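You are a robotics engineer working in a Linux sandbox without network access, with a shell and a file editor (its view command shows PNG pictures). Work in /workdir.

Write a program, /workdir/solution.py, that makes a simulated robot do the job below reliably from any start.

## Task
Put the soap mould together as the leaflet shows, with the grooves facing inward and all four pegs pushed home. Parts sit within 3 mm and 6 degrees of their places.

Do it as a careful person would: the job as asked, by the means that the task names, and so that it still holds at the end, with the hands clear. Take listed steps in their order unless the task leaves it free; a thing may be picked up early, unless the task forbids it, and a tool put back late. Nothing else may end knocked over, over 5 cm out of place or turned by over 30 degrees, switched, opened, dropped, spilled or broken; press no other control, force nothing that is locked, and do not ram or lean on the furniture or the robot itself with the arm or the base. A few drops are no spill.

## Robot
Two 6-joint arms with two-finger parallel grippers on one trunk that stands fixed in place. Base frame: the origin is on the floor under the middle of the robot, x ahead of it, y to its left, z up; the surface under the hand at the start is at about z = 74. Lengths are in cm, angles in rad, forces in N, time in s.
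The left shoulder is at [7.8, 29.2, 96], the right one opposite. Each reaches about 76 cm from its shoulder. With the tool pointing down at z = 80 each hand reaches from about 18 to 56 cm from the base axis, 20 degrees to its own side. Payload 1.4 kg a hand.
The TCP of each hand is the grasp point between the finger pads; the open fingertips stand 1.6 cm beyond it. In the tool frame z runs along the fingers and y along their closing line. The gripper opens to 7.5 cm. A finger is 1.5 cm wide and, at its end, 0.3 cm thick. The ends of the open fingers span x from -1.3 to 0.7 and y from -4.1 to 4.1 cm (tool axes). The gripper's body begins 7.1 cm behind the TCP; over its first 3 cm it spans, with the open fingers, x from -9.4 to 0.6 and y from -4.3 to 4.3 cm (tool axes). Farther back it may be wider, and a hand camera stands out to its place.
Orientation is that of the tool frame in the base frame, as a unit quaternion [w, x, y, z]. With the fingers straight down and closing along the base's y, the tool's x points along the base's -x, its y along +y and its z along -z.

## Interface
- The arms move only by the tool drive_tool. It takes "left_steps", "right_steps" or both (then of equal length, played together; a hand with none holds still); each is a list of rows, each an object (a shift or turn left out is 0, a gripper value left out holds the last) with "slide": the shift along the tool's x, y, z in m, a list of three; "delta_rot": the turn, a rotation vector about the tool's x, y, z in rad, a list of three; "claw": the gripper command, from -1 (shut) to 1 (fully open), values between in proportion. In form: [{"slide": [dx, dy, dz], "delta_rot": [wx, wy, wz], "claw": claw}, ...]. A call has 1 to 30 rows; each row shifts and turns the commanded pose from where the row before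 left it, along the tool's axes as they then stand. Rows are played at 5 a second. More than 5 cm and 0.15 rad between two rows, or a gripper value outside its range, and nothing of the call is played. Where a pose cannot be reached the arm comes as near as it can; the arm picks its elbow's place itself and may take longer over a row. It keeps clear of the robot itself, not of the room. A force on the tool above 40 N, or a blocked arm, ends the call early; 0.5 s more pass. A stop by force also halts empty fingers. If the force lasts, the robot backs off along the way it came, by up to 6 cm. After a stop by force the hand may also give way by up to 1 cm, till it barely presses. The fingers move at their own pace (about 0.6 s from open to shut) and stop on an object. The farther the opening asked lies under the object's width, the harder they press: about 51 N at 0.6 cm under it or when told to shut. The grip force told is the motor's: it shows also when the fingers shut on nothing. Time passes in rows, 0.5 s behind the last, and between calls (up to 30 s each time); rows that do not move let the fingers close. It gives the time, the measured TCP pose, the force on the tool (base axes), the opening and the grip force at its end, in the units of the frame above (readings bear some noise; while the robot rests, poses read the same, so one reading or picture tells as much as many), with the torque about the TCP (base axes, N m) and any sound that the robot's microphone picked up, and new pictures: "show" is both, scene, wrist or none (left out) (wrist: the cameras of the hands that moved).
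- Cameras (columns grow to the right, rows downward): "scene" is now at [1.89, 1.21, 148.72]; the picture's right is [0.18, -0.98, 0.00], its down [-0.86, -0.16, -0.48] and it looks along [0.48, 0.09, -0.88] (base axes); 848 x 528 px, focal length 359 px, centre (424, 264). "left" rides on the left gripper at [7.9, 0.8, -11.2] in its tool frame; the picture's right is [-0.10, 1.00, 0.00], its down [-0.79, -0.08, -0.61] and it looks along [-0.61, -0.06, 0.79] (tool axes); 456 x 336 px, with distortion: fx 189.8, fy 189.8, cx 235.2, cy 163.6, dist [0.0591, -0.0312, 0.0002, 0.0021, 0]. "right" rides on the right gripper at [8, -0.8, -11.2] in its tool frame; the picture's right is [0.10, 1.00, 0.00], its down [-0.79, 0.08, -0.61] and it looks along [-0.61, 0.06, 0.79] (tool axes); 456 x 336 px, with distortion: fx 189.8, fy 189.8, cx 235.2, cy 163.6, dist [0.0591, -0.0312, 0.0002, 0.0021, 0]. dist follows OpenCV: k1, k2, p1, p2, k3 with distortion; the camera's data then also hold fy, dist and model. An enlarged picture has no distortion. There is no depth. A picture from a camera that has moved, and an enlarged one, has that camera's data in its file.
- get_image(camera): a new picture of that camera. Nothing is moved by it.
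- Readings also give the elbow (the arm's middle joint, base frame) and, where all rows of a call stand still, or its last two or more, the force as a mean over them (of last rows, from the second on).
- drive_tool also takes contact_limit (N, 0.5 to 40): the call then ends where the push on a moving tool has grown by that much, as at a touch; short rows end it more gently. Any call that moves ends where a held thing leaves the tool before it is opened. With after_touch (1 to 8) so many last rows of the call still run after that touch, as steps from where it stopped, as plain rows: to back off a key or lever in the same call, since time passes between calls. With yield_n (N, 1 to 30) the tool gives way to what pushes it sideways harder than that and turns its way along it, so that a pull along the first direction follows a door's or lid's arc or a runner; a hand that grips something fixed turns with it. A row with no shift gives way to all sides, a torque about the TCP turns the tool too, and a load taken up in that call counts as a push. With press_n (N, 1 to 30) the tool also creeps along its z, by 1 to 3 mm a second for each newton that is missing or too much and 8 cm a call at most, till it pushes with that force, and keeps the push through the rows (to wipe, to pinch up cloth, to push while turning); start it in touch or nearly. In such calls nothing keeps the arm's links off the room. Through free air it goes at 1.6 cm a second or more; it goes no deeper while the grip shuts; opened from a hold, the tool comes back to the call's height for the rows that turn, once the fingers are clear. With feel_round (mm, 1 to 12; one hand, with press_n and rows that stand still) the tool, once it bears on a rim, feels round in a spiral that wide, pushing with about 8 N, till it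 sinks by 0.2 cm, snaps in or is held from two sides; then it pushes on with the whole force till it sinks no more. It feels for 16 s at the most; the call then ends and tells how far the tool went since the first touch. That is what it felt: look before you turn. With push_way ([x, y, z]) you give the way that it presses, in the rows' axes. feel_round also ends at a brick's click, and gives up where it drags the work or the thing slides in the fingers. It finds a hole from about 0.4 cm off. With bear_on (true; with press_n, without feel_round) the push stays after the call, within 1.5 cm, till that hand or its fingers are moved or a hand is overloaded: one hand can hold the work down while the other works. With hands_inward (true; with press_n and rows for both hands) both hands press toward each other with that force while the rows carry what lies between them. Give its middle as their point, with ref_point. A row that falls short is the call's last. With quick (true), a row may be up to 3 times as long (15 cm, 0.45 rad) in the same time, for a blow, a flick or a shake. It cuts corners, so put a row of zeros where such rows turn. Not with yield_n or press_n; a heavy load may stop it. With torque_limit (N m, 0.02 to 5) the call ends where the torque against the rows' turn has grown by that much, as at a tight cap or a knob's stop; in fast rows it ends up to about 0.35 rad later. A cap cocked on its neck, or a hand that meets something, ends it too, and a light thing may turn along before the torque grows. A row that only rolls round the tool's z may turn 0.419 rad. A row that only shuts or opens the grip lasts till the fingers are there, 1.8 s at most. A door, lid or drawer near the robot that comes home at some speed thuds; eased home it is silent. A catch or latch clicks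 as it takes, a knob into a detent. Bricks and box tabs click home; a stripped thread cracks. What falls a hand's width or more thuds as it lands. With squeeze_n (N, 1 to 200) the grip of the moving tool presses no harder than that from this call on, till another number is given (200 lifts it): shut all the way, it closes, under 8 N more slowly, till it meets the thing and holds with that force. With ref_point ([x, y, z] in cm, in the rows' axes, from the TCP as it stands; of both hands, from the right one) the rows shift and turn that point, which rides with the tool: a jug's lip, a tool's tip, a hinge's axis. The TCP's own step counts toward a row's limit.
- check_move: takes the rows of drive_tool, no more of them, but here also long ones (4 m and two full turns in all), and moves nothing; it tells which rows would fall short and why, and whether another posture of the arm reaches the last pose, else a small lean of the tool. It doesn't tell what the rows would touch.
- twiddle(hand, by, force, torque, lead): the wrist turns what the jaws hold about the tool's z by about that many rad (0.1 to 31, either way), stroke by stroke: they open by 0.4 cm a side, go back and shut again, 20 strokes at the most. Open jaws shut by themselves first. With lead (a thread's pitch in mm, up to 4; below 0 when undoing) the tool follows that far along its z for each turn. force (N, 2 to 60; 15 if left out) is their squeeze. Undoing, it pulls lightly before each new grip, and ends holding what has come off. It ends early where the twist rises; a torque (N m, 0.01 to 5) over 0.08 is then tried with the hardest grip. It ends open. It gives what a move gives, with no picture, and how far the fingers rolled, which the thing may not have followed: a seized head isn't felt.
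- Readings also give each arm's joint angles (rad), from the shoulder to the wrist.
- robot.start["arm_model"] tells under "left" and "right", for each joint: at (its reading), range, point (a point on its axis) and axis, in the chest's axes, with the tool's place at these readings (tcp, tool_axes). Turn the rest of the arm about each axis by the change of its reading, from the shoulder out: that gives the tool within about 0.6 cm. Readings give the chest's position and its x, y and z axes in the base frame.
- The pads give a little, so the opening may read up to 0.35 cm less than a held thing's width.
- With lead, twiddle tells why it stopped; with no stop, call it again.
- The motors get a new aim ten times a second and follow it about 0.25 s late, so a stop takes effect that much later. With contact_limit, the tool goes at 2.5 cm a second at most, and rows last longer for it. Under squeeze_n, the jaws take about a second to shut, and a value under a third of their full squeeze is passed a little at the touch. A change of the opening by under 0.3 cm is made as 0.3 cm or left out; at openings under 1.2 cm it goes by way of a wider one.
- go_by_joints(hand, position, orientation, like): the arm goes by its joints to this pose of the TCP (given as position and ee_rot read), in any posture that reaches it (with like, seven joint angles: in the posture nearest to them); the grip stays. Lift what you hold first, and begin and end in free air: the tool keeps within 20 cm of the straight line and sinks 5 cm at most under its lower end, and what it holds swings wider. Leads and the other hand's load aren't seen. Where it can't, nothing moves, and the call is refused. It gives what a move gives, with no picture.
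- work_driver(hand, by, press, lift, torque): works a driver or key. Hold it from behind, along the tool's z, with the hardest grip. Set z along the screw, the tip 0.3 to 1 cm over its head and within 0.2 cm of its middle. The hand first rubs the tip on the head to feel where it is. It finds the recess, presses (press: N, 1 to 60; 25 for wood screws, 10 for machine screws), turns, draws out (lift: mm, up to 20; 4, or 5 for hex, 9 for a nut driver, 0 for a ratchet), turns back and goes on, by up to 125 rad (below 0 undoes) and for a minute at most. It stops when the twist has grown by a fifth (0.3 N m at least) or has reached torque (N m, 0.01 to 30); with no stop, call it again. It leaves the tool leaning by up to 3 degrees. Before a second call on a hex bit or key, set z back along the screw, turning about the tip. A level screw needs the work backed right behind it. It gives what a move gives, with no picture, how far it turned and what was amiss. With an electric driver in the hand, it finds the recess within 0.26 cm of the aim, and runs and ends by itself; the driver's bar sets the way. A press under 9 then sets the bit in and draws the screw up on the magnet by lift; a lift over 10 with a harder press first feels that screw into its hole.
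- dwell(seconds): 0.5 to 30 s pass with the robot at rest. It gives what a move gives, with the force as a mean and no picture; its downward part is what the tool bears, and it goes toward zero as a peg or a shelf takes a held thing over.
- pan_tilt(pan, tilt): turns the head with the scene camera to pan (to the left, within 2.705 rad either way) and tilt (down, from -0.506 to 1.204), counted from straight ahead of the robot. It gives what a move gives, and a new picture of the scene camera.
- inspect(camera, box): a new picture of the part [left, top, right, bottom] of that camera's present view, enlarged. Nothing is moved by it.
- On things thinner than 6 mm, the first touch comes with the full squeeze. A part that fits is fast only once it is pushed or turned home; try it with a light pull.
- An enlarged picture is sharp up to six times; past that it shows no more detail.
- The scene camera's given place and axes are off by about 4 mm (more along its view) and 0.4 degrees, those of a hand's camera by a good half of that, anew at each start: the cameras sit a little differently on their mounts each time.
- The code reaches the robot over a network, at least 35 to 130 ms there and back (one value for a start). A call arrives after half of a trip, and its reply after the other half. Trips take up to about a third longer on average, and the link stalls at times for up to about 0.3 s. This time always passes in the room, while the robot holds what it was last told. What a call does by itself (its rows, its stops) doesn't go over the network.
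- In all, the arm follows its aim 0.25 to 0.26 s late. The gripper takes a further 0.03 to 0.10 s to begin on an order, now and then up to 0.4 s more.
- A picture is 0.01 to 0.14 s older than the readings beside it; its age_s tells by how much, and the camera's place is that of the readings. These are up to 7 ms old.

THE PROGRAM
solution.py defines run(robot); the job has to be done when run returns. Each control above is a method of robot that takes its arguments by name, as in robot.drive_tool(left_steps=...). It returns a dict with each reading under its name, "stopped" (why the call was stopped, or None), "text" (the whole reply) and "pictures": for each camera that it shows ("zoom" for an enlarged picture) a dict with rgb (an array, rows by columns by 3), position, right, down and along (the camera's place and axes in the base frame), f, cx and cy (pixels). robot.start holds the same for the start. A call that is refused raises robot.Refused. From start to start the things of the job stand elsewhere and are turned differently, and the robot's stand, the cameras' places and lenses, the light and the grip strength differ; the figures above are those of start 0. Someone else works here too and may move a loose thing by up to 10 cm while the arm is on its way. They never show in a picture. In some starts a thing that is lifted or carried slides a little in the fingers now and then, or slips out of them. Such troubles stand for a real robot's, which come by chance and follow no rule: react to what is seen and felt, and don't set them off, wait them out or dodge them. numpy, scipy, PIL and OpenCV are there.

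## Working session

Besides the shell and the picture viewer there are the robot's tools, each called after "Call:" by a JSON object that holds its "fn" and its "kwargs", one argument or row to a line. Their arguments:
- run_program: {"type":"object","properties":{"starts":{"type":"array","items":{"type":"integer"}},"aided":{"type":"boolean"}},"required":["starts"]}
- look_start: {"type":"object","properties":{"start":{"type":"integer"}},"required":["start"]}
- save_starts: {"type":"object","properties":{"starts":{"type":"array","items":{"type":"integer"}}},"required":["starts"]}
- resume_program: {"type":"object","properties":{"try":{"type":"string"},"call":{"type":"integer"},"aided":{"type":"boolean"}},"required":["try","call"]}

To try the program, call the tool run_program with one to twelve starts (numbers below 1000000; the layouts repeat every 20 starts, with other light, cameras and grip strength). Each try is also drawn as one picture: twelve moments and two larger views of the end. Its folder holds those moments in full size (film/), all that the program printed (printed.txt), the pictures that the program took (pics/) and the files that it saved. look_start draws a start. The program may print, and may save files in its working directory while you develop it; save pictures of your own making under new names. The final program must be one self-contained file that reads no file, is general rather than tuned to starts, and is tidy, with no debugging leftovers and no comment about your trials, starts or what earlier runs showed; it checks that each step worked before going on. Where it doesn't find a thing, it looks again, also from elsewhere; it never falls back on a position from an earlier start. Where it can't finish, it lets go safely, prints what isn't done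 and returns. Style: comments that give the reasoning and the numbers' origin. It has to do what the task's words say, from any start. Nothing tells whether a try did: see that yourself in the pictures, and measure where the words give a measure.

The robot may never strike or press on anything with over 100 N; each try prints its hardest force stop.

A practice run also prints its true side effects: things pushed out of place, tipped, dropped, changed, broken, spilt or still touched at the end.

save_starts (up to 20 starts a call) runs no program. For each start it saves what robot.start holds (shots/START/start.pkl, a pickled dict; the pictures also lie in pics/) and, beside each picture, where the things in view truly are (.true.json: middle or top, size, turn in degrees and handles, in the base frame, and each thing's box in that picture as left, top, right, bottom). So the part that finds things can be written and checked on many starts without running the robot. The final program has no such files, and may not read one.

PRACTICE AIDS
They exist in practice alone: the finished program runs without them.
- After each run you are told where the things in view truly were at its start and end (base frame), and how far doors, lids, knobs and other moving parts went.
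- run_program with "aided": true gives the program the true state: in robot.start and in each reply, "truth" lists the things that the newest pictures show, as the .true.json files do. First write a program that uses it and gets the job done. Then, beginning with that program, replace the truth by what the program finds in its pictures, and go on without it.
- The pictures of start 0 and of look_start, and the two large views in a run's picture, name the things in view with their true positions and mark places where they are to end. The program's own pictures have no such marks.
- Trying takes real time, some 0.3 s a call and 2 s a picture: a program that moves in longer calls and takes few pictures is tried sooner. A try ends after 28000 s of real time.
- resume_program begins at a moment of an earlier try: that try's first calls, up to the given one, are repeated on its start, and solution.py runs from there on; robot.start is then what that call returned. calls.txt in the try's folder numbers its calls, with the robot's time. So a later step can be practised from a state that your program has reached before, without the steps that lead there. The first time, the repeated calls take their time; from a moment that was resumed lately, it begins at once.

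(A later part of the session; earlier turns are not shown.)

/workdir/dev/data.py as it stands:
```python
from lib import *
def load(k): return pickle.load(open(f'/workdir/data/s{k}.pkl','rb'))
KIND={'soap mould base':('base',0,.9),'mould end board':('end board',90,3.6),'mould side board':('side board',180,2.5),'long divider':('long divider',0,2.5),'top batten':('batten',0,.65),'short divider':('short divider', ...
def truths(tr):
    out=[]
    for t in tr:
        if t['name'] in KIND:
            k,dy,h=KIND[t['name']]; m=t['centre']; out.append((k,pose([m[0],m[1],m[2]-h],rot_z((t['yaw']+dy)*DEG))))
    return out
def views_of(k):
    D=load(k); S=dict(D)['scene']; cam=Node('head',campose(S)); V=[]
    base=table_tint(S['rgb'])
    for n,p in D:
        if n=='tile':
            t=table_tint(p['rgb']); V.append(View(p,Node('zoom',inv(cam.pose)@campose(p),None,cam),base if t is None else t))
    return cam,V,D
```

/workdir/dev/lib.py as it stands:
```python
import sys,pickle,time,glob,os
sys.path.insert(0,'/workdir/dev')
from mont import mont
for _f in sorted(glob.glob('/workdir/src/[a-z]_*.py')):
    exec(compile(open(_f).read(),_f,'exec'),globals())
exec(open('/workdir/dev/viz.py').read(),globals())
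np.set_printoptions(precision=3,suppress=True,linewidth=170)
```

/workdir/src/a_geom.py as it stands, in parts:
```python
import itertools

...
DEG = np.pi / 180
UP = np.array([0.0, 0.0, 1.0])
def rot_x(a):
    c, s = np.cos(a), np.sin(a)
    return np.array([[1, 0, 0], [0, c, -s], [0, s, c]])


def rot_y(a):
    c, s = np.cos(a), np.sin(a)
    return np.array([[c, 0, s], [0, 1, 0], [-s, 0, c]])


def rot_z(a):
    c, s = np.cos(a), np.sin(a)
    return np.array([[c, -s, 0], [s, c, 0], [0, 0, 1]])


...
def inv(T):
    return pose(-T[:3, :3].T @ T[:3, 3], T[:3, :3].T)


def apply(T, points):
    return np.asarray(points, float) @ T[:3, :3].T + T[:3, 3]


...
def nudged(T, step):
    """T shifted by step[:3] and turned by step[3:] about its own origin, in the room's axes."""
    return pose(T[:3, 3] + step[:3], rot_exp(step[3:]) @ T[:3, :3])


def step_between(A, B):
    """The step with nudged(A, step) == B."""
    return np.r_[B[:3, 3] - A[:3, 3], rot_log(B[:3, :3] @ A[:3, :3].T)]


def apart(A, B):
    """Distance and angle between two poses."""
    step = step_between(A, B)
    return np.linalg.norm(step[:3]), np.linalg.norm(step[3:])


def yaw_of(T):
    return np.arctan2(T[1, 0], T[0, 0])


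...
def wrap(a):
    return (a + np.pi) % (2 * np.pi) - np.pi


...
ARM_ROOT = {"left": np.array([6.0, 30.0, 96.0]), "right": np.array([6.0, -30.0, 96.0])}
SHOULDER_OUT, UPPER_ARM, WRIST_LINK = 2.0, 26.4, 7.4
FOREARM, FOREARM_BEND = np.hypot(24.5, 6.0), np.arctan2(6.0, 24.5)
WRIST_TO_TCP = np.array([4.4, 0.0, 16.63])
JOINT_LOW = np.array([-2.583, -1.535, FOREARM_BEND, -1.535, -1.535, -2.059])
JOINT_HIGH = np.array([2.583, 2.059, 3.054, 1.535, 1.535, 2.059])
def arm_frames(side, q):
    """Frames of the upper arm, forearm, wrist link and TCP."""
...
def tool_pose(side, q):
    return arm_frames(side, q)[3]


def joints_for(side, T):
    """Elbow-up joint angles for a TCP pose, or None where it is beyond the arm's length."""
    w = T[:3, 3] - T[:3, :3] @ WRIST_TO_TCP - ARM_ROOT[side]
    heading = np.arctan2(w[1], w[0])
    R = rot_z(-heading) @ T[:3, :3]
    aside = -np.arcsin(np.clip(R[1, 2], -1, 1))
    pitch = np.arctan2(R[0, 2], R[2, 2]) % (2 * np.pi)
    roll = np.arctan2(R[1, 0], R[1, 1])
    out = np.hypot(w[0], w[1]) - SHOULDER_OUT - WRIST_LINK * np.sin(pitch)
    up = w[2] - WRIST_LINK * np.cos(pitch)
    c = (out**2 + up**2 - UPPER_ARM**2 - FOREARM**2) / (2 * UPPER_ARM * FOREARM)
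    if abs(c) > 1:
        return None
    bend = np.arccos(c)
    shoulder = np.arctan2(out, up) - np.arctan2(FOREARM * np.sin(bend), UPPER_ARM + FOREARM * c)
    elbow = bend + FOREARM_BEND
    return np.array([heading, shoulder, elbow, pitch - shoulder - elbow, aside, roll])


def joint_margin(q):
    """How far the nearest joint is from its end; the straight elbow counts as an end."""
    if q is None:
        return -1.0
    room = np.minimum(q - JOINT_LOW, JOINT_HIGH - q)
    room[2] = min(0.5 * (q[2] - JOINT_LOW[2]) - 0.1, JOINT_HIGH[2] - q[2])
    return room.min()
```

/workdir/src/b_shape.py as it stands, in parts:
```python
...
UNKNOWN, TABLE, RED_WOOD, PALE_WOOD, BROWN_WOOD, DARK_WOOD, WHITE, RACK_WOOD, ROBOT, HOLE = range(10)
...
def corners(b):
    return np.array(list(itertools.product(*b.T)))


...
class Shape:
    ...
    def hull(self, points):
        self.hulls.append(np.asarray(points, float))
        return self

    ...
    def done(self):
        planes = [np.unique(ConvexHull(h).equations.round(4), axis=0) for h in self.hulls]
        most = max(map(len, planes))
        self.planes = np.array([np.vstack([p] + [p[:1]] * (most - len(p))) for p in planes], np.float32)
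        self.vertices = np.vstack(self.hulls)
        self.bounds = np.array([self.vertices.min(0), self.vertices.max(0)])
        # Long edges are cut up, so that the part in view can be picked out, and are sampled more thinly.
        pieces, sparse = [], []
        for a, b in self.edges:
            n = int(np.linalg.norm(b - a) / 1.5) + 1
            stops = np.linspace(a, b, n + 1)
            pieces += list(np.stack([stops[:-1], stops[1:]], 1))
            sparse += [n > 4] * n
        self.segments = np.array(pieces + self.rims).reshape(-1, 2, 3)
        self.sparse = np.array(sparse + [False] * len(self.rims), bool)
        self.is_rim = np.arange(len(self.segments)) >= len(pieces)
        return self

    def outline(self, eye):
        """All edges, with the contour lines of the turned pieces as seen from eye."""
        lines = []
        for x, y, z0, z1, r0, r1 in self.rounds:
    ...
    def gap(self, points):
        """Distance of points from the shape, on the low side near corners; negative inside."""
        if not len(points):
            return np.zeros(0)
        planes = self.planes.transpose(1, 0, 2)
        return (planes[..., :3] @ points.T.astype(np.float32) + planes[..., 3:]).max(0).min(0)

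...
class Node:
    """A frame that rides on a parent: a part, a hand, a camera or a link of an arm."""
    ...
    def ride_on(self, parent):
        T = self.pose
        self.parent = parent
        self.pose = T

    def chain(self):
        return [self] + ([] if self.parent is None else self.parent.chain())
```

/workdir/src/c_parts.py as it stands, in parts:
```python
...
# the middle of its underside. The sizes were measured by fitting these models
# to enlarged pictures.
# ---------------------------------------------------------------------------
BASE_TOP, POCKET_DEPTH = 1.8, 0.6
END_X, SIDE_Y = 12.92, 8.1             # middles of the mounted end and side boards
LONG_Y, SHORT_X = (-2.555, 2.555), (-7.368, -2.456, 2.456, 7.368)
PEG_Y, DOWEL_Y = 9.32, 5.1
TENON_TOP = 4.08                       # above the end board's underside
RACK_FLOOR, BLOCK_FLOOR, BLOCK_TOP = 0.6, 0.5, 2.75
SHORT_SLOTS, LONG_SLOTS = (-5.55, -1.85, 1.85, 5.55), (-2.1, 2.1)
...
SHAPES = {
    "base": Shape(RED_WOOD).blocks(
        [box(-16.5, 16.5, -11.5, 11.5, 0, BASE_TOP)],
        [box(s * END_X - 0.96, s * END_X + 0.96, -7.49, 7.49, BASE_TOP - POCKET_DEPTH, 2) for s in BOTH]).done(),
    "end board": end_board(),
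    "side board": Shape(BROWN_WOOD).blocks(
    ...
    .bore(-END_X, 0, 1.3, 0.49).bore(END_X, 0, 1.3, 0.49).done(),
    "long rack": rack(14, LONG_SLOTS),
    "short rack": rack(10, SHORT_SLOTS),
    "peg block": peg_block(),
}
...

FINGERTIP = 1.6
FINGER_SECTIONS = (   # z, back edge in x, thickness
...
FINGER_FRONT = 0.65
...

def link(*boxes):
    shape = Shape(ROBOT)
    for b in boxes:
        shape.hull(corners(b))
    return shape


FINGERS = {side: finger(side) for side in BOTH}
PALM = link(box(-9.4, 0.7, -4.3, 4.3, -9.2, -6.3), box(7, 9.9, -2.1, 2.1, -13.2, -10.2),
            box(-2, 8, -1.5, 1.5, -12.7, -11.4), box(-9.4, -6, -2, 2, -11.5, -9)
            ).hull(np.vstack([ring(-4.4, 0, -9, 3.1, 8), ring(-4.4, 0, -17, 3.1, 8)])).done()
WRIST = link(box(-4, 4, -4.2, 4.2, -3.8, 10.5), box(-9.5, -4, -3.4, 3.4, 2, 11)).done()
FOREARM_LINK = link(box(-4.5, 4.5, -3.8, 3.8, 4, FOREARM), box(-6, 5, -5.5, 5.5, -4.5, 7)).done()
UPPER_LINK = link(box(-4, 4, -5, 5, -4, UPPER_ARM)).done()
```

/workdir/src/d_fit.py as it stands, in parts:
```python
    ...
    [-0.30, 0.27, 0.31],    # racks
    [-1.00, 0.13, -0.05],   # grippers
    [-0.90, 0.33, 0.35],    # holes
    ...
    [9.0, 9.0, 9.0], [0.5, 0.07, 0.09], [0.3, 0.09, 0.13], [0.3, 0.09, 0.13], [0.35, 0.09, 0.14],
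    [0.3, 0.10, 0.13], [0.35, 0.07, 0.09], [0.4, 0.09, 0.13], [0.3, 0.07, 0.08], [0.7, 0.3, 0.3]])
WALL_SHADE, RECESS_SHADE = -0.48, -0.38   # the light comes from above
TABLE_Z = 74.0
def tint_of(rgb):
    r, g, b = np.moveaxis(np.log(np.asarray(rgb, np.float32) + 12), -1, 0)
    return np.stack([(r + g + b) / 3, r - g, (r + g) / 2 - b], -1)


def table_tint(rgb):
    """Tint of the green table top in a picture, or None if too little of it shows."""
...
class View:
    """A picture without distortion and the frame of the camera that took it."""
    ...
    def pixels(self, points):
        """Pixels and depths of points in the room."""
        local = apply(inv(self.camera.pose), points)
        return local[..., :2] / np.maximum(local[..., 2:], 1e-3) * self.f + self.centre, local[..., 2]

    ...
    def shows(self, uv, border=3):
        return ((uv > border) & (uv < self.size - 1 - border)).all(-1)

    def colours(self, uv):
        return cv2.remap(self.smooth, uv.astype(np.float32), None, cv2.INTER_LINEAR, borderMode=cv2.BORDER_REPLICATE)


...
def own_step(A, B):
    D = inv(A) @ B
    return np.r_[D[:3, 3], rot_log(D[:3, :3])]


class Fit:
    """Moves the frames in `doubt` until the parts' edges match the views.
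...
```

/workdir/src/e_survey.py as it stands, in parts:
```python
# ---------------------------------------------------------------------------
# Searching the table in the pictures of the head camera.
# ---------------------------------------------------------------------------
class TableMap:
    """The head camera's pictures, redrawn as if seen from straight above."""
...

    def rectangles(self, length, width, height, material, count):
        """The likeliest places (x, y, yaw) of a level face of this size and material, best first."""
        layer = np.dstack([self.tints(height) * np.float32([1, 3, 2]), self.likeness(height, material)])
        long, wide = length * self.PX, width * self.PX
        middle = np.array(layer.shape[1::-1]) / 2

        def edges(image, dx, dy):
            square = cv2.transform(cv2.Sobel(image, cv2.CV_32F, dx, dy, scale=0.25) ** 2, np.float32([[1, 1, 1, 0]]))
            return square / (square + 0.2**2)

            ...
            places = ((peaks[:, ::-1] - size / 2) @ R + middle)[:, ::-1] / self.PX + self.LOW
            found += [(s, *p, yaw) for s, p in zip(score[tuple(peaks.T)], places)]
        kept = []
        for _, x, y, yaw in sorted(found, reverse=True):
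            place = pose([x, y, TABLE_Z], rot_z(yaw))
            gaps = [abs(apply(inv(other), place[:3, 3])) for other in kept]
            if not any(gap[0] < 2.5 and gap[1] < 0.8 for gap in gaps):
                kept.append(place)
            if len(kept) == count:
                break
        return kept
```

View /workdir/tmp/a.png

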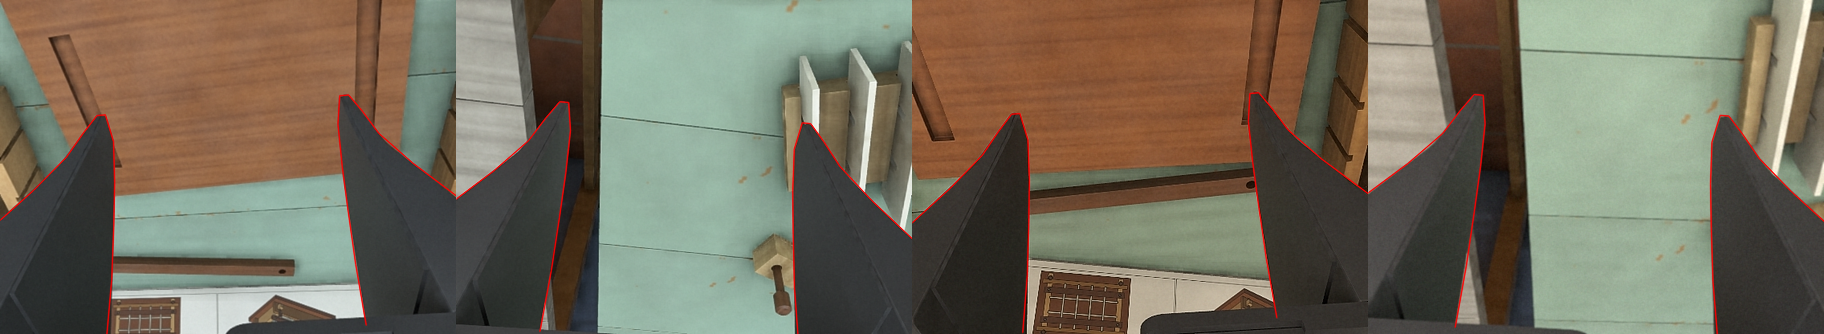

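```bash
cd /workdir && python - <<'E'
import re
p='src/a_geom.py'; s=open(p).read()
i=s.index('def joints_for')
s=s[:i]+'''def joints_for(side, T):
    """Elbow-up joint angles for one TCP pose or an array of them; NaN beyond the arm's length."""
    R = T[..., :3, :3]
    x, y, z = np.moveaxis(T[..., :3, 3] - R @ WRIST_TO_TCP - ARM_ROOT[side], -1, 0)
    heading = np.arctan2(y, x)
    c, s = np.cos(heading)[..., None], np.sin(heading)[..., None]
    ahead, across = c * R[..., 0, :] + s * R[..., 1, :], c * R[..., 1, :] - s * R[..., 0, :]
    aside = -np.arcsin(np.clip(across[..., 2], -1, 1))
    pitch = np.arctan2(ahead[..., 2], R[..., 2, 2]) % (2 * np.pi)
    roll = np.arctan2(across[..., 0], across[..., 1])
    out = np.hypot(x, y) - SHOULDER_OUT - WRIST_LINK * np.sin(pitch)
    up = z - WRIST_LINK * np.cos(pitch)
    with np.errstate(invalid="ignore"):
        bend = np.arccos((out**2 + up**2 - UPPER_ARM**2 - FOREARM**2) / (2 * UPPER_ARM * FOREARM))
    shoulder = np.arctan2(out, up) - np.arctan2(FOREARM * np.sin(bend), UPPER_ARM + FOREARM * np.cos(bend))
    elbow = bend + FOREARM_BEND
    return np.stack([heading, shoulder, elbow, pitch - shoulder - elbow, aside, roll], -1)


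def joint_margin(q):
    """How far the nearest joint is from its end; the nearly straight elbow counts as an end."""
    room = np.minimum(q - JOINT_LOW, JOINT_HIGH - q)
    room[..., 2] = np.minimum(0.5 * (q[..., 2] - JOINT_LOW[2]) - 0.1, room[..., 2])
    return np.nan_to_num(room.min(-1), nan=-1.0)


def downward(heading, pitch):
    """Tool axes with x toward heading and the fingers down; pitch swings the fingertips away from x."""
    return rot_z(heading) @ rot_x(np.pi) @ rot_y(-pitch)
'''
open(p,'w').write(s)

p='src/c_parts.py'; s=open(p).read()
i=s.index('FINGERTIP = 1.6'); j=s.index('def link(')
s=s[:i]+'''FINGER_FRONT = 0.67
FINGER_SECTIONS = (   # z, back edge in x, thickness
    (1.6, -0.39, 0.28), (0.6, -1.36, 0.47), (-0.6, -2.21, 0.65), (-2.0, -3.11, 1.13),
    (-4.3, -6.3, 2.15), (-5.4, -9.4, 2.5), (-7.2, -9.4, 2.5))


def finger(side):
    """One finger, with its pad in the plane y = 0 and its back toward side * y."""
    shape = Shape(ROBOT)
    cuts = [corners(box(back, FINGER_FRONT, 0, side * thick, z, z)) for z, back, thick in FINGER_SECTIONS]
    for a, b in zip(cuts, cuts[1:]):
        shape.hull(np.vstack([a, b]))
    # Its outline as the hand's camera sees it: down the outer front edge, round the tip, up the pad's back edge.
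    near_tip = FINGER_SECTIONS[:4]
    outline = np.array([(FINGER_FRONT, side * thick, z) for z, _, thick in near_tip[::-1]]
                       + [(FINGER_FRONT, 0, near_tip[0][0])] + [(back, 0, z) for z, back, _ in near_tip])
    shape.edges.extend(np.stack([outline[:-1], outline[1:]], 1))
    return shape.done()


'''+s[j:]
open(p,'w').write(s)

p='src/d_fit.py'; s=open(p).read()
s=s.replace("[-1.00, 0.13, -0.05],   # grippers","[-0.60, 0.15, 0.00],    # grippers").replace("[0.3, 0.07, 0.08], [0.7, 0.3, 0.3]]","[0.45, 0.07, 0.1], [0.7, 0.3, 0.3]]")
open(p,'w').write(s)

p='src/b_shape.py'; s=open(p).read()
s=s.replace('''        self.is_rim = np.arange(len(self.segments)) >= len(pieces)
''','''        self.is_rim = np.arange(len(self.segments)) >= len(pieces)
        # Points along the edges, some 5 mm apart, for telling how near other things come.
        along = [self.segments[:, 0] + share * (self.segments[:, 1] - self.segments[:, 0]) for share in (1 / 3, 2 / 3, 1)]
        points = np.vstack([self.vertices] + along)
        self.points = points[np.unique((points / 0.25).round(), axis=0, return_index=True)[1]]
''')
open(p,'w').write(s)
E
cat > src/f_arm.py <<'E'
# ---------------------------------------------------------------------------
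# One arm. Its readings come from the motors and are some degrees off, so the
# class keeps the last error that a camera showed and takes goals as true poses.
# ---------------------------------------------------------------------------

class Trouble(Exception):
    """A step did not go as planned."""


FULL_OPENING = 7.5


def camera_pose(picture):
    u, _, v = np.linalg.svd(np.c_[picture["right"], picture["down"], picture["along"]])
    return pose(picture["position"], u @ v)


class Arm:
    ROW_CM, ROW_RAD = 3.5, 0.13     # a little under the limits of drive_tool

    def __init__(self, robot, side):
        self.robot, self.side = robot, side
        self.sign = 1 if side == "left" else -1
        self.hand = Node(side + " hand", np.eye(4), PALM)
        self.fingers = [Node("finger", np.eye(4), FINGERS[s], self.hand) for s in BOTH]
        self.links = [Node("link", np.eye(4), shape) for shape in (UPPER_LINK, FOREARM_LINK, WRIST)]
        self.error, self.unseen, self.load, self.reading = np.eye(4), 100.0, None, None
        self.note(robot.start)
        self.aim = self.reading
        self.picture = robot.start["pictures"][side]
        self.mount = inv(self.reading) @ camera_pose(self.picture)
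        self.camera = Node(side + " camera", self.mount, parent=self.hand)
        self.table = None

    @property
    def body(self):
        return [self.hand] + self.fingers + self.links

    def _wrist(self, T):
        """The frame in which the error of the readings changes least: at the wrist, facing along the arm."""
        p = apply(T, -WRIST_TO_TCP)
        out = p - ARM_ROOT[self.side]
        return pose(p, rot_z(np.arctan2(out[1], out[0])))

    def truly(self, reading):
        W = self._wrist(reading)
        return W @ self.error @ inv(W) @ reading

    def reading_for(self, T):
        reading = T
        for _ in range(3):
            W = self._wrist(reading)
            reading = W @ inv(self.error) @ inv(W) @ T
        return reading

    def note(self, reply):
        """Take over the readings of a reply."""
        w, x, y, z = reply[self.side + "_ee_rot"]
        reading = pose(reply[self.side + "_position"], Rotation.from_quat([x, y, z, w]).as_matrix())
        if self.reading is not None:
            self.unseen += np.dot(apart(self.reading, reading), [1, 20])
        self.reading = reading
        j = reply[self.side + "_joint angles"]
        self.joints = np.array([j[0], j[1], j[3], j[4], j[5] - np.pi / 2, j[6]]) * np.where([1, 0, 0, 0, 1, 1], -self.sign, 1)
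        self.gap, self.force = reply[self.side + "_finger_gap"], np.array(reply[self.side + "_ft_force"])
        self.hand.local = self.truly(reading)
        for s, node in zip(BOTH, self.fingers):
            node.local = pose([0, s * self.gap / 2, 0])
        for node, frame in zip(self.links, arm_frames(self.side, self.joints)):
            node.local = frame

    def seen(self):
        """The hand's frame has just been measured: keep the error that this shows."""
        W = self._wrist(self.reading)
        self.error, self.unseen = inv(W) @ self.hand.pose @ inv(self.reading) @ W, 0.0

    def doubt(self):
        """How far the hand may lie from where it is believed; this grows as it moves unseen."""
        share = min(self.unseen / 100, 1)
        return np.repeat([0.12 + 0.7 * share, (0.4 + 2.4 * share) * DEG], 3)

    def play(self, poses, opening=None, **options):
        """Drive through poses given as readings. Returns why the arm stopped early, if it did."""
        for first in range(0, len(poses), 30):
            rows = []
            for T in poses[first:first + 30]:
                step = own_step(self.aim, T)
                rows.append({"slide": (step[:3] / 100).tolist(), "delta_rot": step[3:].tolist()})
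                if opening is not None:
                    rows[-1]["claw"] = float(np.clip(2 * opening / FULL_OPENING - 1, -1, 1))
                self.aim = T
            reply = self.robot.drive_tool(**{self.side + "_steps": rows}, **options)
            self.note(reply)
            if reply["stopped"]:
                self.aim = self.reading
                return reply["stopped"]
        return None

    def _spaced(self, along, row_cm):
        """Poses along a curve from 0 to 1, starting and ending gently, as few as the row limits allow."""
        count = 1
        while True:
            share = np.linspace(0, 1, count + 1)
            poses = [along(s) for s in (share + share**2 * (3 - 2 * share)) / 2]
            worst = (np.array([apart(a, b) for a, b in zip(poses, poses[1:])]) / [row_cm, self.ROW_RAD]).max()
            if worst <= 1:
                return poses[1:]
            count = max(count + 1, int(count * worst))

    def straight(self, start, goal, row_cm=ROW_CM):
        step = step_between(start, goal)
        return self._spaced(lambda share: nudged(start, step * share), row_cm)

    def swung(self, start, goal):
        """Poses between two sets of joint angles; unlike a straight line they are all within reach."""
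        return self._spaced(lambda share: tool_pose(self.side, start + (goal - start) * share), self.ROW_CM)

    def move(self, *goals, free=True, row_cm=2.0, **options):
        """Move in straight lines through true poses.

        A free hand rests where it is commanded, so the move is counted from its reading, which also takes
        out any lag. A hand that touches something is off its command, and the move is counted from that.
        """
        if free:
            self.aim = self.reading
        poses = [self.aim]
        for goal in goals:
            poses += self.straight(poses[-1], self.reading_for(goal), row_cm)
        return self.play(poses[1:], **options)

    def set_opening(self, opening):
        return self.play([self.aim] * 2, opening)
E
cat > src/g_world.py <<'E'
# ---------------------------------------------------------------------------
# What is known of the table: the parts, the seats that can take them, and the
# looks that keep this up to date. The head stays still, so its camera is the
# reference for all places.
# ---------------------------------------------------------------------------

def doubt_of(cm, deg):
    """Spreads along and about a frame's own axes; each argument is one number or three."""
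    return np.r_[np.broadcast_to(cm, 3), np.broadcast_to(deg, 3) * DEG]


def flat_doubt(cm, deg):
    """Spreads of a thing that stands on a level face."""
    return doubt_of([cm, cm, 0.001], [0.01, 0.01, deg])


class Part(Node):
    def __init__(self, kind, number=None):
        super().__init__(kind if number is None else f"{kind} {number}", np.eye(4), SHAPES[kind])
        self.kind, self.seat, self.found = kind, None, False

    @property
    def turns(self):
        """Turns about the upright axis that leave the part as it was."""
        return {"end board": [0.0], "side board": [0.0], "peg": np.arange(24) * 15 * DEG}.get(self.kind, [0.0, np.pi])


class Seat:
    """A place for one kind of part. Drawn out along `way` by `depth`, the part is just clear of it."""

    def __init__(self, name, kind, parent, local, depth=0.0, way=UP, holders=()):
        self.name, self.kind, self.parent, self.local = name, kind, parent, local
        self.depth, self.way, self.holders, self.part = depth, np.array(way, float), holders, None

    @property
    def nominal(self):
        return self.local if self.parent is None else self.parent.pose @ self.local

    @property
    def pose(self):
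        """The nominal pose, following the boards that hold the part wherever their play has put them."""
        T = self.nominal
        holders = [seat for seat in self.holders if seat.part is not None]
        if not holders:
            return T
        x = np.array([apply(inv(T), seat.nominal[:3, 3])[0] * (len(holders) > 1) for seat in holders])
        shifts = np.array([apply(inv(T) @ seat.part.pose @ inv(seat.nominal) @ T, [at, 0, 3]) - [at, 0, 3]
                           for seat, at in zip(holders, x)])
        return T @ pose(shifts.mean(0) * [1, 1, 0], rot_z(shifts[:, 1] @ x / (x @ x + 1e-9)))

    def take(self, part):
        part.ride_on(self.parent)
        self.part, part.seat = part, self

    def release(self):
        part, self.part, self.part.seat = self.part, None, None
        part.ride_on(None)


def mould_seats(base):
    """The seats of the mould, step by step as on the leaflet."""
    def seat(kind, x, y, z, quarters, depth, holders=(), way=UP):
        return Seat(f"{kind} at ({x:.0f}, {y:.0f})", kind, base, pose([x, y, z], rot_z(quarters * np.pi / 2)),
                    depth, way, holders)

    floor = BASE_TOP - POCKET_DEPTH
    ends = [seat("end board", s * END_X, 0, floor, s, POCKET_DEPTH) for s in BOTH]
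    sides = [seat("side board", 0, s * SIDE_Y, BASE_TOP, 1 + s, 3.6, ends, way=[0, -1, 0]) for s in BOTH]
    pegs = [seat("peg", s * END_X, t * PEG_Y, BASE_TOP, 1 + t, TENON_TOP - POCKET_DEPTH, [end])
            for s, end in zip(BOTH, ends) for t in BOTH]
    longs = [seat("long divider", 0, y, BASE_TOP, 0, 5.0, ends) for y in LONG_Y]
    shorts = [seat("short divider", x, 0, BASE_TOP, 1, 5.0, sides) for x in SHORT_X]
    battens = [seat("batten", 0, s * DOWEL_Y, floor + 5.58, 0, 1.62, ends) for s in BOTH]
    return [ends, sides, pegs, longs, shorts, battens]


# The level face by which each thing is looked for: length, width, height above the table, material, and where
# the thing's own frame may lie relative to it. Racks show best by the dividers in them.
CUES = {
    "base": (33, 23, BASE_TOP, RED_WOOD, [pose()]),
    "long rack": (24.6, 0.5, RACK_FLOOR + 5, WHITE, [pose([0, -y, 0]) for y in LONG_SLOTS]),
    "short rack": (15.4, 0.5, RACK_FLOOR + 5, WHITE, [pose([0, -y, 0]) for y in SHORT_SLOTS]),
    "side board": (31, 1.4, 5, BROWN_WOOD, [pose(), pose(R=rot_z(np.pi))]),
    "end board": (22, 1.8, 4.8, PALE_WOOD, [pose(), pose(R=rot_z(np.pi))]),
    "batten": (29, 2, 1.3, DARK_WOOD, [pose()]),
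    "peg block": (14, 3.6, BLOCK_TOP, RACK_WOOD, [pose(R=rot_z(np.pi / 2))]),
}


class World:
    HEAD = 0.12, 1.0        # pan and tilt from which the whole table shows
    TILES = [(x, y, 77) for x in (35, 66) for y in (-32, 15, 62)]
    BORNE_OUT = 0.3         # a thing in its true place has a support of 0.4 to 0.7, one in a false place under 0.25

    def __init__(self, robot):
        self.robot = robot
        self.arms = [Arm(robot, side) for side in ("left", "right")]
        self.base = Part("base")
        self.stands = [Part(kind) for kind in ("long rack", "short rack", "peg block")]
        self.steps = mould_seats(self.base)
        self.parts = [Part(step[0].kind, k + 1) for step in self.steps for k in range(len(step))]
        self.slots = []
        for stand, kind, slots, floor, depth in zip(
                self.stands, ("long divider", "short divider", "peg"), (LONG_SLOTS, SHORT_SLOTS, SHORT_SLOTS),
                (RACK_FLOOR, RACK_FLOOR, BLOCK_FLOOR), (1.95, 1.95, BLOCK_TOP)):
            for y, part in zip(slots, self.of_kind(kind)):
                self.slots.append(Seat(f"{stand.kind} at {y:.0f}", kind, stand, pose([0, y, floor]), depth - floor))
                part.pose = self.slots[-1].pose
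                self.slots[-1].take(part)
        self.head = self.picture = self.table = self.map = None

    def of_kind(self, kind):
        return [part for part in self.parts if part.kind == kind]

    def group(self, thing):
        """A thing and all that rides on it."""
        return [other for other in [self.base] + self.stands + self.parts if thing in other.chain()]

    def things(self):
        """All parts and stands whose places are known."""
        return [thing for thing in [self.base] + self.stands + self.parts
                if thing.chain()[-1] in [arm.hand for arm in self.arms] or thing.chain()[-1].found]

    def bodies(self):
        return self.things() + [node for arm in self.arms for node in arm.body]

    # -- pictures -----------------------------------------------------------

    def turn_head(self):
        self.picture = self.robot.pan_tilt(pan=self.HEAD[0], tilt=self.HEAD[1])["pictures"]["scene"]
        self.head = Node("head camera", camera_pose(self.picture))
        self.table = table_tint(self.picture["rgb"])

    def _enlarge(self, name, picture, camera, point, zoom):
        height, width = picture["rgb"].shape[:2]
        half = np.array([width, height]) / (2 * zoom)
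        local = apply(inv(camera.pose), point)
        middle = local[:2] / max(local[2], 1) * picture["f"] + [picture["cx"], picture["cy"]]
        middle = np.clip(middle, half, [width, height] - half)
        box = np.r_[middle - half, middle + half].round().astype(int).tolist()
        return self.robot.inspect(camera=name, box=box)["pictures"]["zoom"]

    def head_view(self, point, f):
        """An enlarged picture from the head, centred on a point, with about this focal length."""
        picture = self._enlarge("scene", self.picture, self.head, point, min(f / self.picture["f"], 6))
        camera = Node("zoom", inv(camera_pose(self.picture)) @ camera_pose(picture), parent=self.head)
        table = table_tint(picture["rgb"])
        return View(picture, camera, self.table if table is None else table)

    def hand_view(self, arm, point=(0, 0, 0), zoom=1.0):
        picture = self._enlarge(arm.side, arm.picture, arm.camera, point, zoom)
        camera = Node("zoom", inv(arm.reading @ arm.mount) @ camera_pose(picture), parent=arm.camera)
        table = table_tint(picture["rgb"]) if zoom == 1 else None
        arm.table = next(tint for tint in (table, arm.table, self.table) if tint is not None)
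        return View(picture, camera, arm.table)

    # -- surveys ------------------------------------------------------------

    def fit_alone(self, thing, views, cm, deg, starts=1):
        """Fit a thing that stands on the table, with what rides on it. Returns its support."""
        group = self.group(thing)
        views = [view for view in views if view.shows(view.pixels(thing.pose[:3, 3])[0], 10)]
        if not views:
            return 0.0
        others = [other for other in self.bodies() if other not in group]
        # Until the head camera's place is refined, the table may seem a few millimetres too high or low.
        doubt = flat_doubt(cm, deg) if self.levelled else doubt_of([cm, cm, 0.3], [0.3, 0.3, deg])
        fit = Fit(views, group, group + others, {thing: doubt}, starts, rounds=3, spacing=7)
        support, count = fit.support()
        return support * min(count / 30, 1)

    def overlaps(self, thing):
        """Whether a thing in its present pose would be inside another one."""
        core = apply(thing.pose, thing.shape.bounds.mean(0) + np.outer(np.linspace(-0.3, 0.3, 7), [1, 0, 0])
                     * np.ptp(thing.shape.bounds, axis=0))
        return any(other.shape.gap(apply(inv(other.pose), core)).min() < 0.2
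                   for other in self.things() if thing not in other.chain())

    def search(self, thing):
        """Look for a thing all over the table, among the places that no other thing takes up."""
        length, width, height, material, frames = CUES[thing.kind]
        best, best_pose, tried = 0.0, thing.pose, 0
        for place in self.map.rectangles(length, width, height, material, 12):
            for frame in frames:
                thing.pose = place @ frame
                if not self.overlaps(thing):
                    tried += 1 / len(frames)
                    support = self.fit_alone(thing, self.map.views, 0.6, 1.5, starts=12)
                    if support > best and not self.overlaps(thing):
                        best, best_pose = support, thing.pose
            if best > 1.5 * self.BORNE_OUT or tried > 5:
                break
        thing.pose, thing.found = best_pose, best > self.BORNE_OUT
        return best

    def loose(self):
        """The things that stand on the table by themselves, the large ones first."""
        things = [thing for thing in [self.base] + self.stands + self.parts if thing.parent is None]
        return sorted(things, key=lambda thing: list(CUES).index(thing.kind))

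    def survey(self):
        """Find everything. The arms must be out of the way."""
        self.map = TableMap([self.head_view(point, 1100) for point in self.TILES])
        self.levelled = False
        scores = {thing.name: self.search(thing) for thing in self.loose()}
        # Everything stands on the table, which fixes the camera's height and lean.
        found = [thing for thing in self.loose() if thing.found]
        eye = self.head.pose[:3, 3]
        for thing in found:
            p = thing.pose[:3, 3]
            thing.pose = pose(eye + (p - eye) * (TABLE_Z - eye[2]) / (p[2] - eye[2]), rot_z(yaw_of(thing.pose)))
        doubts = {thing: flat_doubt(0.5, 1) for thing in found}
        fit = Fit(self.map.views, self.things(), self.bodies(), {self.head: doubt_of(0.4, 0.4), **doubts}, rounds=5)
        self.map.layers.clear()
        self.levelled = True
        return scores, fit
E
cat > dev/fake.py <<'E'
from data import *
class Fake:
    def __init__(s,k):
        s.D=load(k); s.start=pickle.load(open(f'/workdir/shots/{k}/start.pkl','rb')); s.tiles=[p for n,p in s.D if n=='tile']; s.i=0
    def pan_tilt(s,**k): return {'pictures':{'scene':dict(s.D)['scene']}}
    def inspect(s,camera,box):
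        s.i+=1; return {'pictures':{'zoom':s.tiles[(s.i-1)%6]}}
def park(W):
    for a in W.arms:
        q=np.array([a.sign*1.35,.1,1.7,1.3,0,0]); a.hand.local=tool_pose(a.side,q)
        for n,f in zip(a.links,arm_frames(a.side,q)): n.local=f
def surveyed(k):
    R=Fake(k); W=World(R); park(W); W.turn_head(); return W,W.survey()
if __name__=='__main__':
  for k in map(int,sys.argv[1:]):
    t0=time.time(); W,(sc,fit)=surveyed(k); tr=truths(dict(W.robot.D)['truth'])
    pairs=[(T,min(W.of_kind(n) or [W.base],key=lambda p:apart(p.pose,T)[0])) for n,T in tr]
    A=np.array([T[:2,3] for T,p in pairs]); B=np.array([p.pose[:2,3] for T,p in pairs]); a,b=A-A.mean(0),B-B.mean(0); th=np.arctan2((a[:,0]*b[:,1]-a[:,1]*b[:,0]).sum(),(a*b).sum())
    e=np.linalg.norm(a@rot_z(th)[:2,:2].T-b,axis=1); ye=[abs(min((wrap(yaw_of(p.pose)+t-yaw_of(T)-th) for t in p.turns),key=abs))/DEG*(p.kind!='peg') for T,p in pairs]
    print(k,' '.join(f'{v:.2f}' for v in sc.values()),'| shift',(B-A).mean(0).round(1),f'max {e.max():.2f} {pairs[e.argmax()][1].name} yaw {max(ye):.1f} {pairs[np.argmax(ye)][1].name} | min sup {min(fit.support(p)[0] for p in W.things()):.2f} {time.time()-t0:.0f}s',flush=True)
    pickle.dump(({p.name:p.local for p in [W.base,W.head]+W.stands+W.parts}),open(f'/workdir/data/w{k}.pkl','wb'))
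E
cd dev; (OMP_NUM_THREADS=1 python fake.py $(seq 0 9) > ../tmp/o1 2>&1 &  OMP_NUM_THREADS=1 python fake.py $(seq 10 19) > ../tmp/o2 2>&1; wait); cat ../tmp/o1 ../tmp/o2
```

```text
0 0.79 0.61 0.63 0.46 0.63 0.59 0.60 0.78 0.79 0.64 | shift [-0.  -0.4] max 0.18 batten 1 yaw 0.5 end board 1 | min sup 0.47 23s
1 0.72 0.67 0.61 0.61 0.56 0.62 0.66 0.79 0.80 0.62 | shift [-0.7  0.4] max 0.14 batten 1 yaw 0.4 end board 1 | min sup 0.43 22s
2 0.76 0.60 0.62 0.60 0.63 0.65 0.58 0.78 0.80 0.58 | shift [-0.7  0.1] max 0.17 batten 1 yaw 0.5 batten 2 | min sup 0.47 24s
3 0.71 0.63 0.62 0.63 0.61 0.67 0.67 0.77 0.81 0.60 | shift [ 0.  -0.5] max 0.18 batten 1 yaw 0.5 long divider 1 | min sup 0.45 22s
4 0.68 0.63 0.63 0.57 0.55 0.60 0.51 0.78 0.72 0.54 | shift [-1.  -0.9] max 0.17 batten 2 yaw 179.6 end board 1 | min sup 0.42 22s
5 0.72 0.66 0.64 0.65 0.62 0.65 0.66 0.78 0.80 0.62 | shift [0.  0.3] max 0.13 batten 1 yaw 179.7 end board 2 | min sup 0.47 22s
6 0.71 0.62 0.56 0.63 0.58 0.59 0.63 0.60 0.78 0.62 | shift [-0.4 -0. ] max 0.12 peg 1 yaw 0.3 long divider 1 | min sup 0.47 24s
7 0.75 0.67 0.51 0.56 0.65 0.68 0.64 0.66 0.80 0.61 | shift [0.2 0.8] max 0.15 batten 1 yaw 0.5 side board 2 | min sup 0.44 23s
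8 0.78 0.67 0.64 0.65 0.67 0.63 0.60 0.60 0.79 0.67 | shift [ 0.1 -0.2] max 0.12 long divider 2 yaw 179.7 end board 2 | min sup 0.48 24s
9 0.75 0.62 0.58 0.65 0.66 0.65 0.60 0.79 0.81 0.61 | shift [-0.1 -0.1] max 0.10 batten 1 yaw 0.4 long divider 2 | min sup 0.51 24s
10 0.78 0.61 0.59 0.68 0.65 0.57 0.64 0.77 0.79 0.60 | shift [0.5 0.3] max 0.16 batten 1 yaw 0.4 long divider 1 | min sup 0.48 22s
11 0.70 0.67 0.66 0.61 0.60 0.64 0.60 0.82 0.79 0.62 | shift [-0.3  0. ] max 0.14 batten 1 yaw 0.4 side board 1 | min sup 0.47 23s
12 0.72 0.64 0.60 0.53 0.50 0.58 0.54 0.78 0.55 0.61 | shift [ 0.7 -0. ] max 0.14 batten 2 yaw 180.0 end board 1 | min sup 0.49 24s
13 0.67 0.66 0.58 0.63 0.64 0.64 0.60 0.77 0.77 0.61 | shift [-0.3  0.1] max 0.18 batten 1 yaw 179.9 end board 1 | min sup 0.51 22s
14 0.68 0.60 0.58 0.58 0.55 0.62 0.58 0.77 0.78 0.58 | shift [-0.4  0.6] max 0.13 batten 1 yaw 179.9 end board 1 | min sup 0.48 22s
15 0.64 0.61 0.58 0.56 0.56 0.61 0.62 0.77 0.80 0.59 | shift [-0.4 -0.3] max 0.17 batten 1 yaw 0.5 end board 2 | min sup 0.41 22s
16 0.68 0.64 0.58 0.56 0.59 0.63 0.64 0.80 0.70 0.59 | shift [-0.2 -0.1] max 0.15 batten 2 yaw 179.9 side board 1 | min sup 0.48 23s
17 0.74 0.57 0.60 0.63 0.59 0.63 0.62 0.79 0.79 0.61 | shift [ 0.4 -0.2] max 0.10 batten 2 yaw 0.4 end board 1 | min sup 0.43 24s
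18 0.74 0.65 0.57 0.66 0.60 0.67 0.18 0.74 0.78 0.61 | shift [-0.6 -1. ] max 4.28 end board 2 yaw 1.1 end board 2 | min sup 0.46 23s
19 0.68 0.63 0.61 0.61 0.59 0.60 0.62 0.74 0.76 0.61 | shift [-0.2 -0.4] max 0.13 long divider 1 yaw 179.9 end board 1 | min sup 0.35 24s
```

```bash
cd /workdir && python - <<'E'
p='src/g_world.py'; s=open(p).read()
i=s.index('# The level face by which'); j=s.index('class World')
s=s[:i]+'''# The level faces by which each thing is looked for: length, width, height above the table, material, and where
# the thing's own frame may lie relative to the face. Racks show best by the dividers in them.
CUES = {
    "base": [(33, 23, BASE_TOP, RED_WOOD, [pose()])],
    "long rack": [(24.6, 0.5, RACK_FLOOR + 5, WHITE, [pose([0, -y, 0]) for y in LONG_SLOTS])],
    "short rack": [(15.4, 0.5, RACK_FLOOR + 5, WHITE, [pose([0, -y, 0]) for y in SHORT_SLOTS])],
    "side board": [(31, 1.4, 5, BROWN_WOOD, [pose()])],
    "end board": [(22, 1.8, 4.8, PALE_WOOD, [pose()]), (14.8, 1.8, 5.58, PALE_WOOD, [pose()])],
    "batten": [(29, 2, 1.3, DARK_WOOD, [pose()])],
    "peg block": [(14, 3.6, BLOCK_TOP, RACK_WOOD, [pose(R=rot_z(np.pi / 2))])],
}
# Where the grooves of a board notch its top: places along it, distance from the middle, height.
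NOTCHES = {"end board": (LONG_Y, 0.7, 5.58), "side board": (SHORT_X, 0.5, 5.0)}


def groove_sign(board, views):
    """Positive where the notches show on the side on which the board's pose has them, else negative."""
    places, y, z = NOTCHES[board.kind]
    marked = np.zeros(2)
    for view in views:
        for k, side in enumerate(BOTH):
            points = [[[x + along, side * y, z] for along in (-0.8, 0, 0.8)] for x in places]
            uv = view.pixels(apply(board.pose, points))[0]
            if view.shows(uv).all():
                before, notch, after = np.moveaxis(tint_of(view.colours(uv)) * [1, 3, 2], 1, 0)
                marked[k] += np.minimum(*np.linalg.norm([notch - before, notch - after], axis=2)).mean()
    return (marked[1] - marked[0]) / (marked.sum() + 0.05)


'''+s[j:]
i=s.index('        length, width, height, material, frames = CUES'); j=s.index('    def loose(')
s=s[:i]+'''        best, best_pose = 0.0, thing.pose
        for *face, frames in CUES[thing.kind]:
            tried = 0
            for place in self.map.rectangles(*face):
                if best > 1.5 * self.BORNE_OUT or tried > 5:
                    break
                for frame in frames:
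                    thing.pose = place @ frame
                    if not self.overlaps(thing):
                        tried += 1 / len(frames)
                        support = self.fit_alone(thing, self.map.views, 0.6, 1.5, starts=12)
                        if support > best and not self.overlaps(thing):
                            best, best_pose = support, thing.pose
        thing.pose, thing.found = best_pose, best > self.BORNE_OUT
        if thing.kind in NOTCHES and groove_sign(thing, self.map.views) < 0:
            thing.pose = thing.pose @ pose(R=rot_z(np.pi))
        return best

'''+s[j:]
open(p,'w').write(s)
p='src/e_survey.py'; s=open(p).read()
s=s.replace("def rectangles(self, length, width, height, material, count):","@functools.lru_cache(maxsize=8)\n    def rectangles(self, length, width, height, material):").replace("len(kept) == count","len(kept) == 12")
open(p,'w').write(s)
p='src/a_geom.py'; s=open(p).read()
s=s.replace("import itertools","import functools\nimport itertools")
open(p,'w').write(s)
p='dev/fake.py'; s=open(p).read()
s=s.replace("{time.time()-t0:.0f}s',","{time.time()-t0:.0f}s',np.round([groove_sign(p,W.map.views) for p in W.parts[:4]],2),")
open(p,'w').write(s)
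E
cd dev; (OMP_NUM_THREADS=1 python fake.py $(seq 0 9) > ../tmp/o1 2>&1 &  OMP_NUM_THREADS=1 python fake.py $(seq 10 19) > ../tmp/o2 2>&1; wait); cat ../tmp/o1 ../tmp/o2 | cut -d'|' -f2-
```

```text
 shift [-0.  -0.4] max 0.18 batten 1 yaw 0.5 end board 1 | min sup 0.47 18s [0.91 0.92 0.92 0.86]
 shift [-0.7  0.4] max 0.14 batten 1 yaw 0.4 end board 1 | min sup 0.43 18s [0.9  0.91 0.85 0.77]
 shift [-0.7  0.1] max 0.17 batten 1 yaw 0.5 batten 2 | min sup 0.47 18s [0.86 0.93 0.82 0.9 ]
 shift [ 0.  -0.5] max 0.18 batten 1 yaw 0.5 long divider 1 | min sup 0.45 16s [0.91 0.91 0.87 0.88]
 shift [-1.  -0.9] max 0.17 batten 2 yaw 0.5 short divider 4 | min sup 0.42 15s [0.88 0.86 0.91 0.9 ]
 shift [0.  0.3] max 0.13 batten 1 yaw 0.4 end board 1 | min sup 0.47 15s [0.9  0.94 0.89 0.88]
 shift [-0.4 -0. ] max 0.12 peg 1 yaw 0.3 long divider 1 | min sup 0.47 15s [0.94 0.95 0.9  0.85]
 shift [0.2 0.8] max 0.15 batten 1 yaw 0.5 side board 2 | min sup 0.44 15s [0.94 0.88 0.81 0.94]
 shift [ 0.2 -0.2] max 0.13 long divider 2 yaw 0.4 batten 2 | min sup 0.48 14s [0.93 0.93 0.89 0.88]
 shift [-0.1 -0.1] max 0.10 peg 1 yaw 0.4 long divider 2 | min sup 0.51 14s [0.94 0.93 0.93 0.87]
 shift [0.5 0.3] max 0.16 batten 1 yaw 0.4 long divider 1 | min sup 0.48 19s [0.92 0.89 0.89 0.89]
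 shift [-0.3  0. ] max 0.14 batten 1 yaw 0.4 side board 1 | min sup 0.47 19s [0.9  0.9  0.87 0.92]
 shift [ 0.7 -0. ] max 0.14 batten 2 yaw 0.5 batten 2 | min sup 0.49 18s [0.91 0.9  0.88 0.88]
 shift [-0.3  0.1] max 0.18 batten 1 yaw 0.5 batten 2 | min sup 0.51 15s [0.92 0.91 0.83 0.91]
 shift [-0.4  0.6] max 0.14 batten 1 yaw 0.4 batten 2 | min sup 0.48 16s [0.91 0.88 0.87 0.89]
 shift [-0.4 -0.3] max 0.17 batten 1 yaw 0.5 end board 2 | min sup 0.41 15s [0.91 0.92 0.89 0.89]
 shift [-0.2 -0.1] max 0.15 batten 2 yaw 0.4 batten 1 | min sup 0.48 15s [0.89 0.9  0.82 0.83]
 shift [ 0.4 -0.2] max 0.10 batten 2 yaw 0.4 end board 1 | min sup 0.43 15s [0.88 0.9  0.91 0.89]
 shift [-0.4 -0.7] max 0.13 side board 1 yaw 0.5 side board 1 | min sup 0.46 14s [0.86 0.84 0.92 0.86]
 shift [-0.2 -0.4] max 0.13 long divider 1 yaw 0.4 batten 2 | min sup 0.35 14s [0.91 0.86 0.92 0.86]
```

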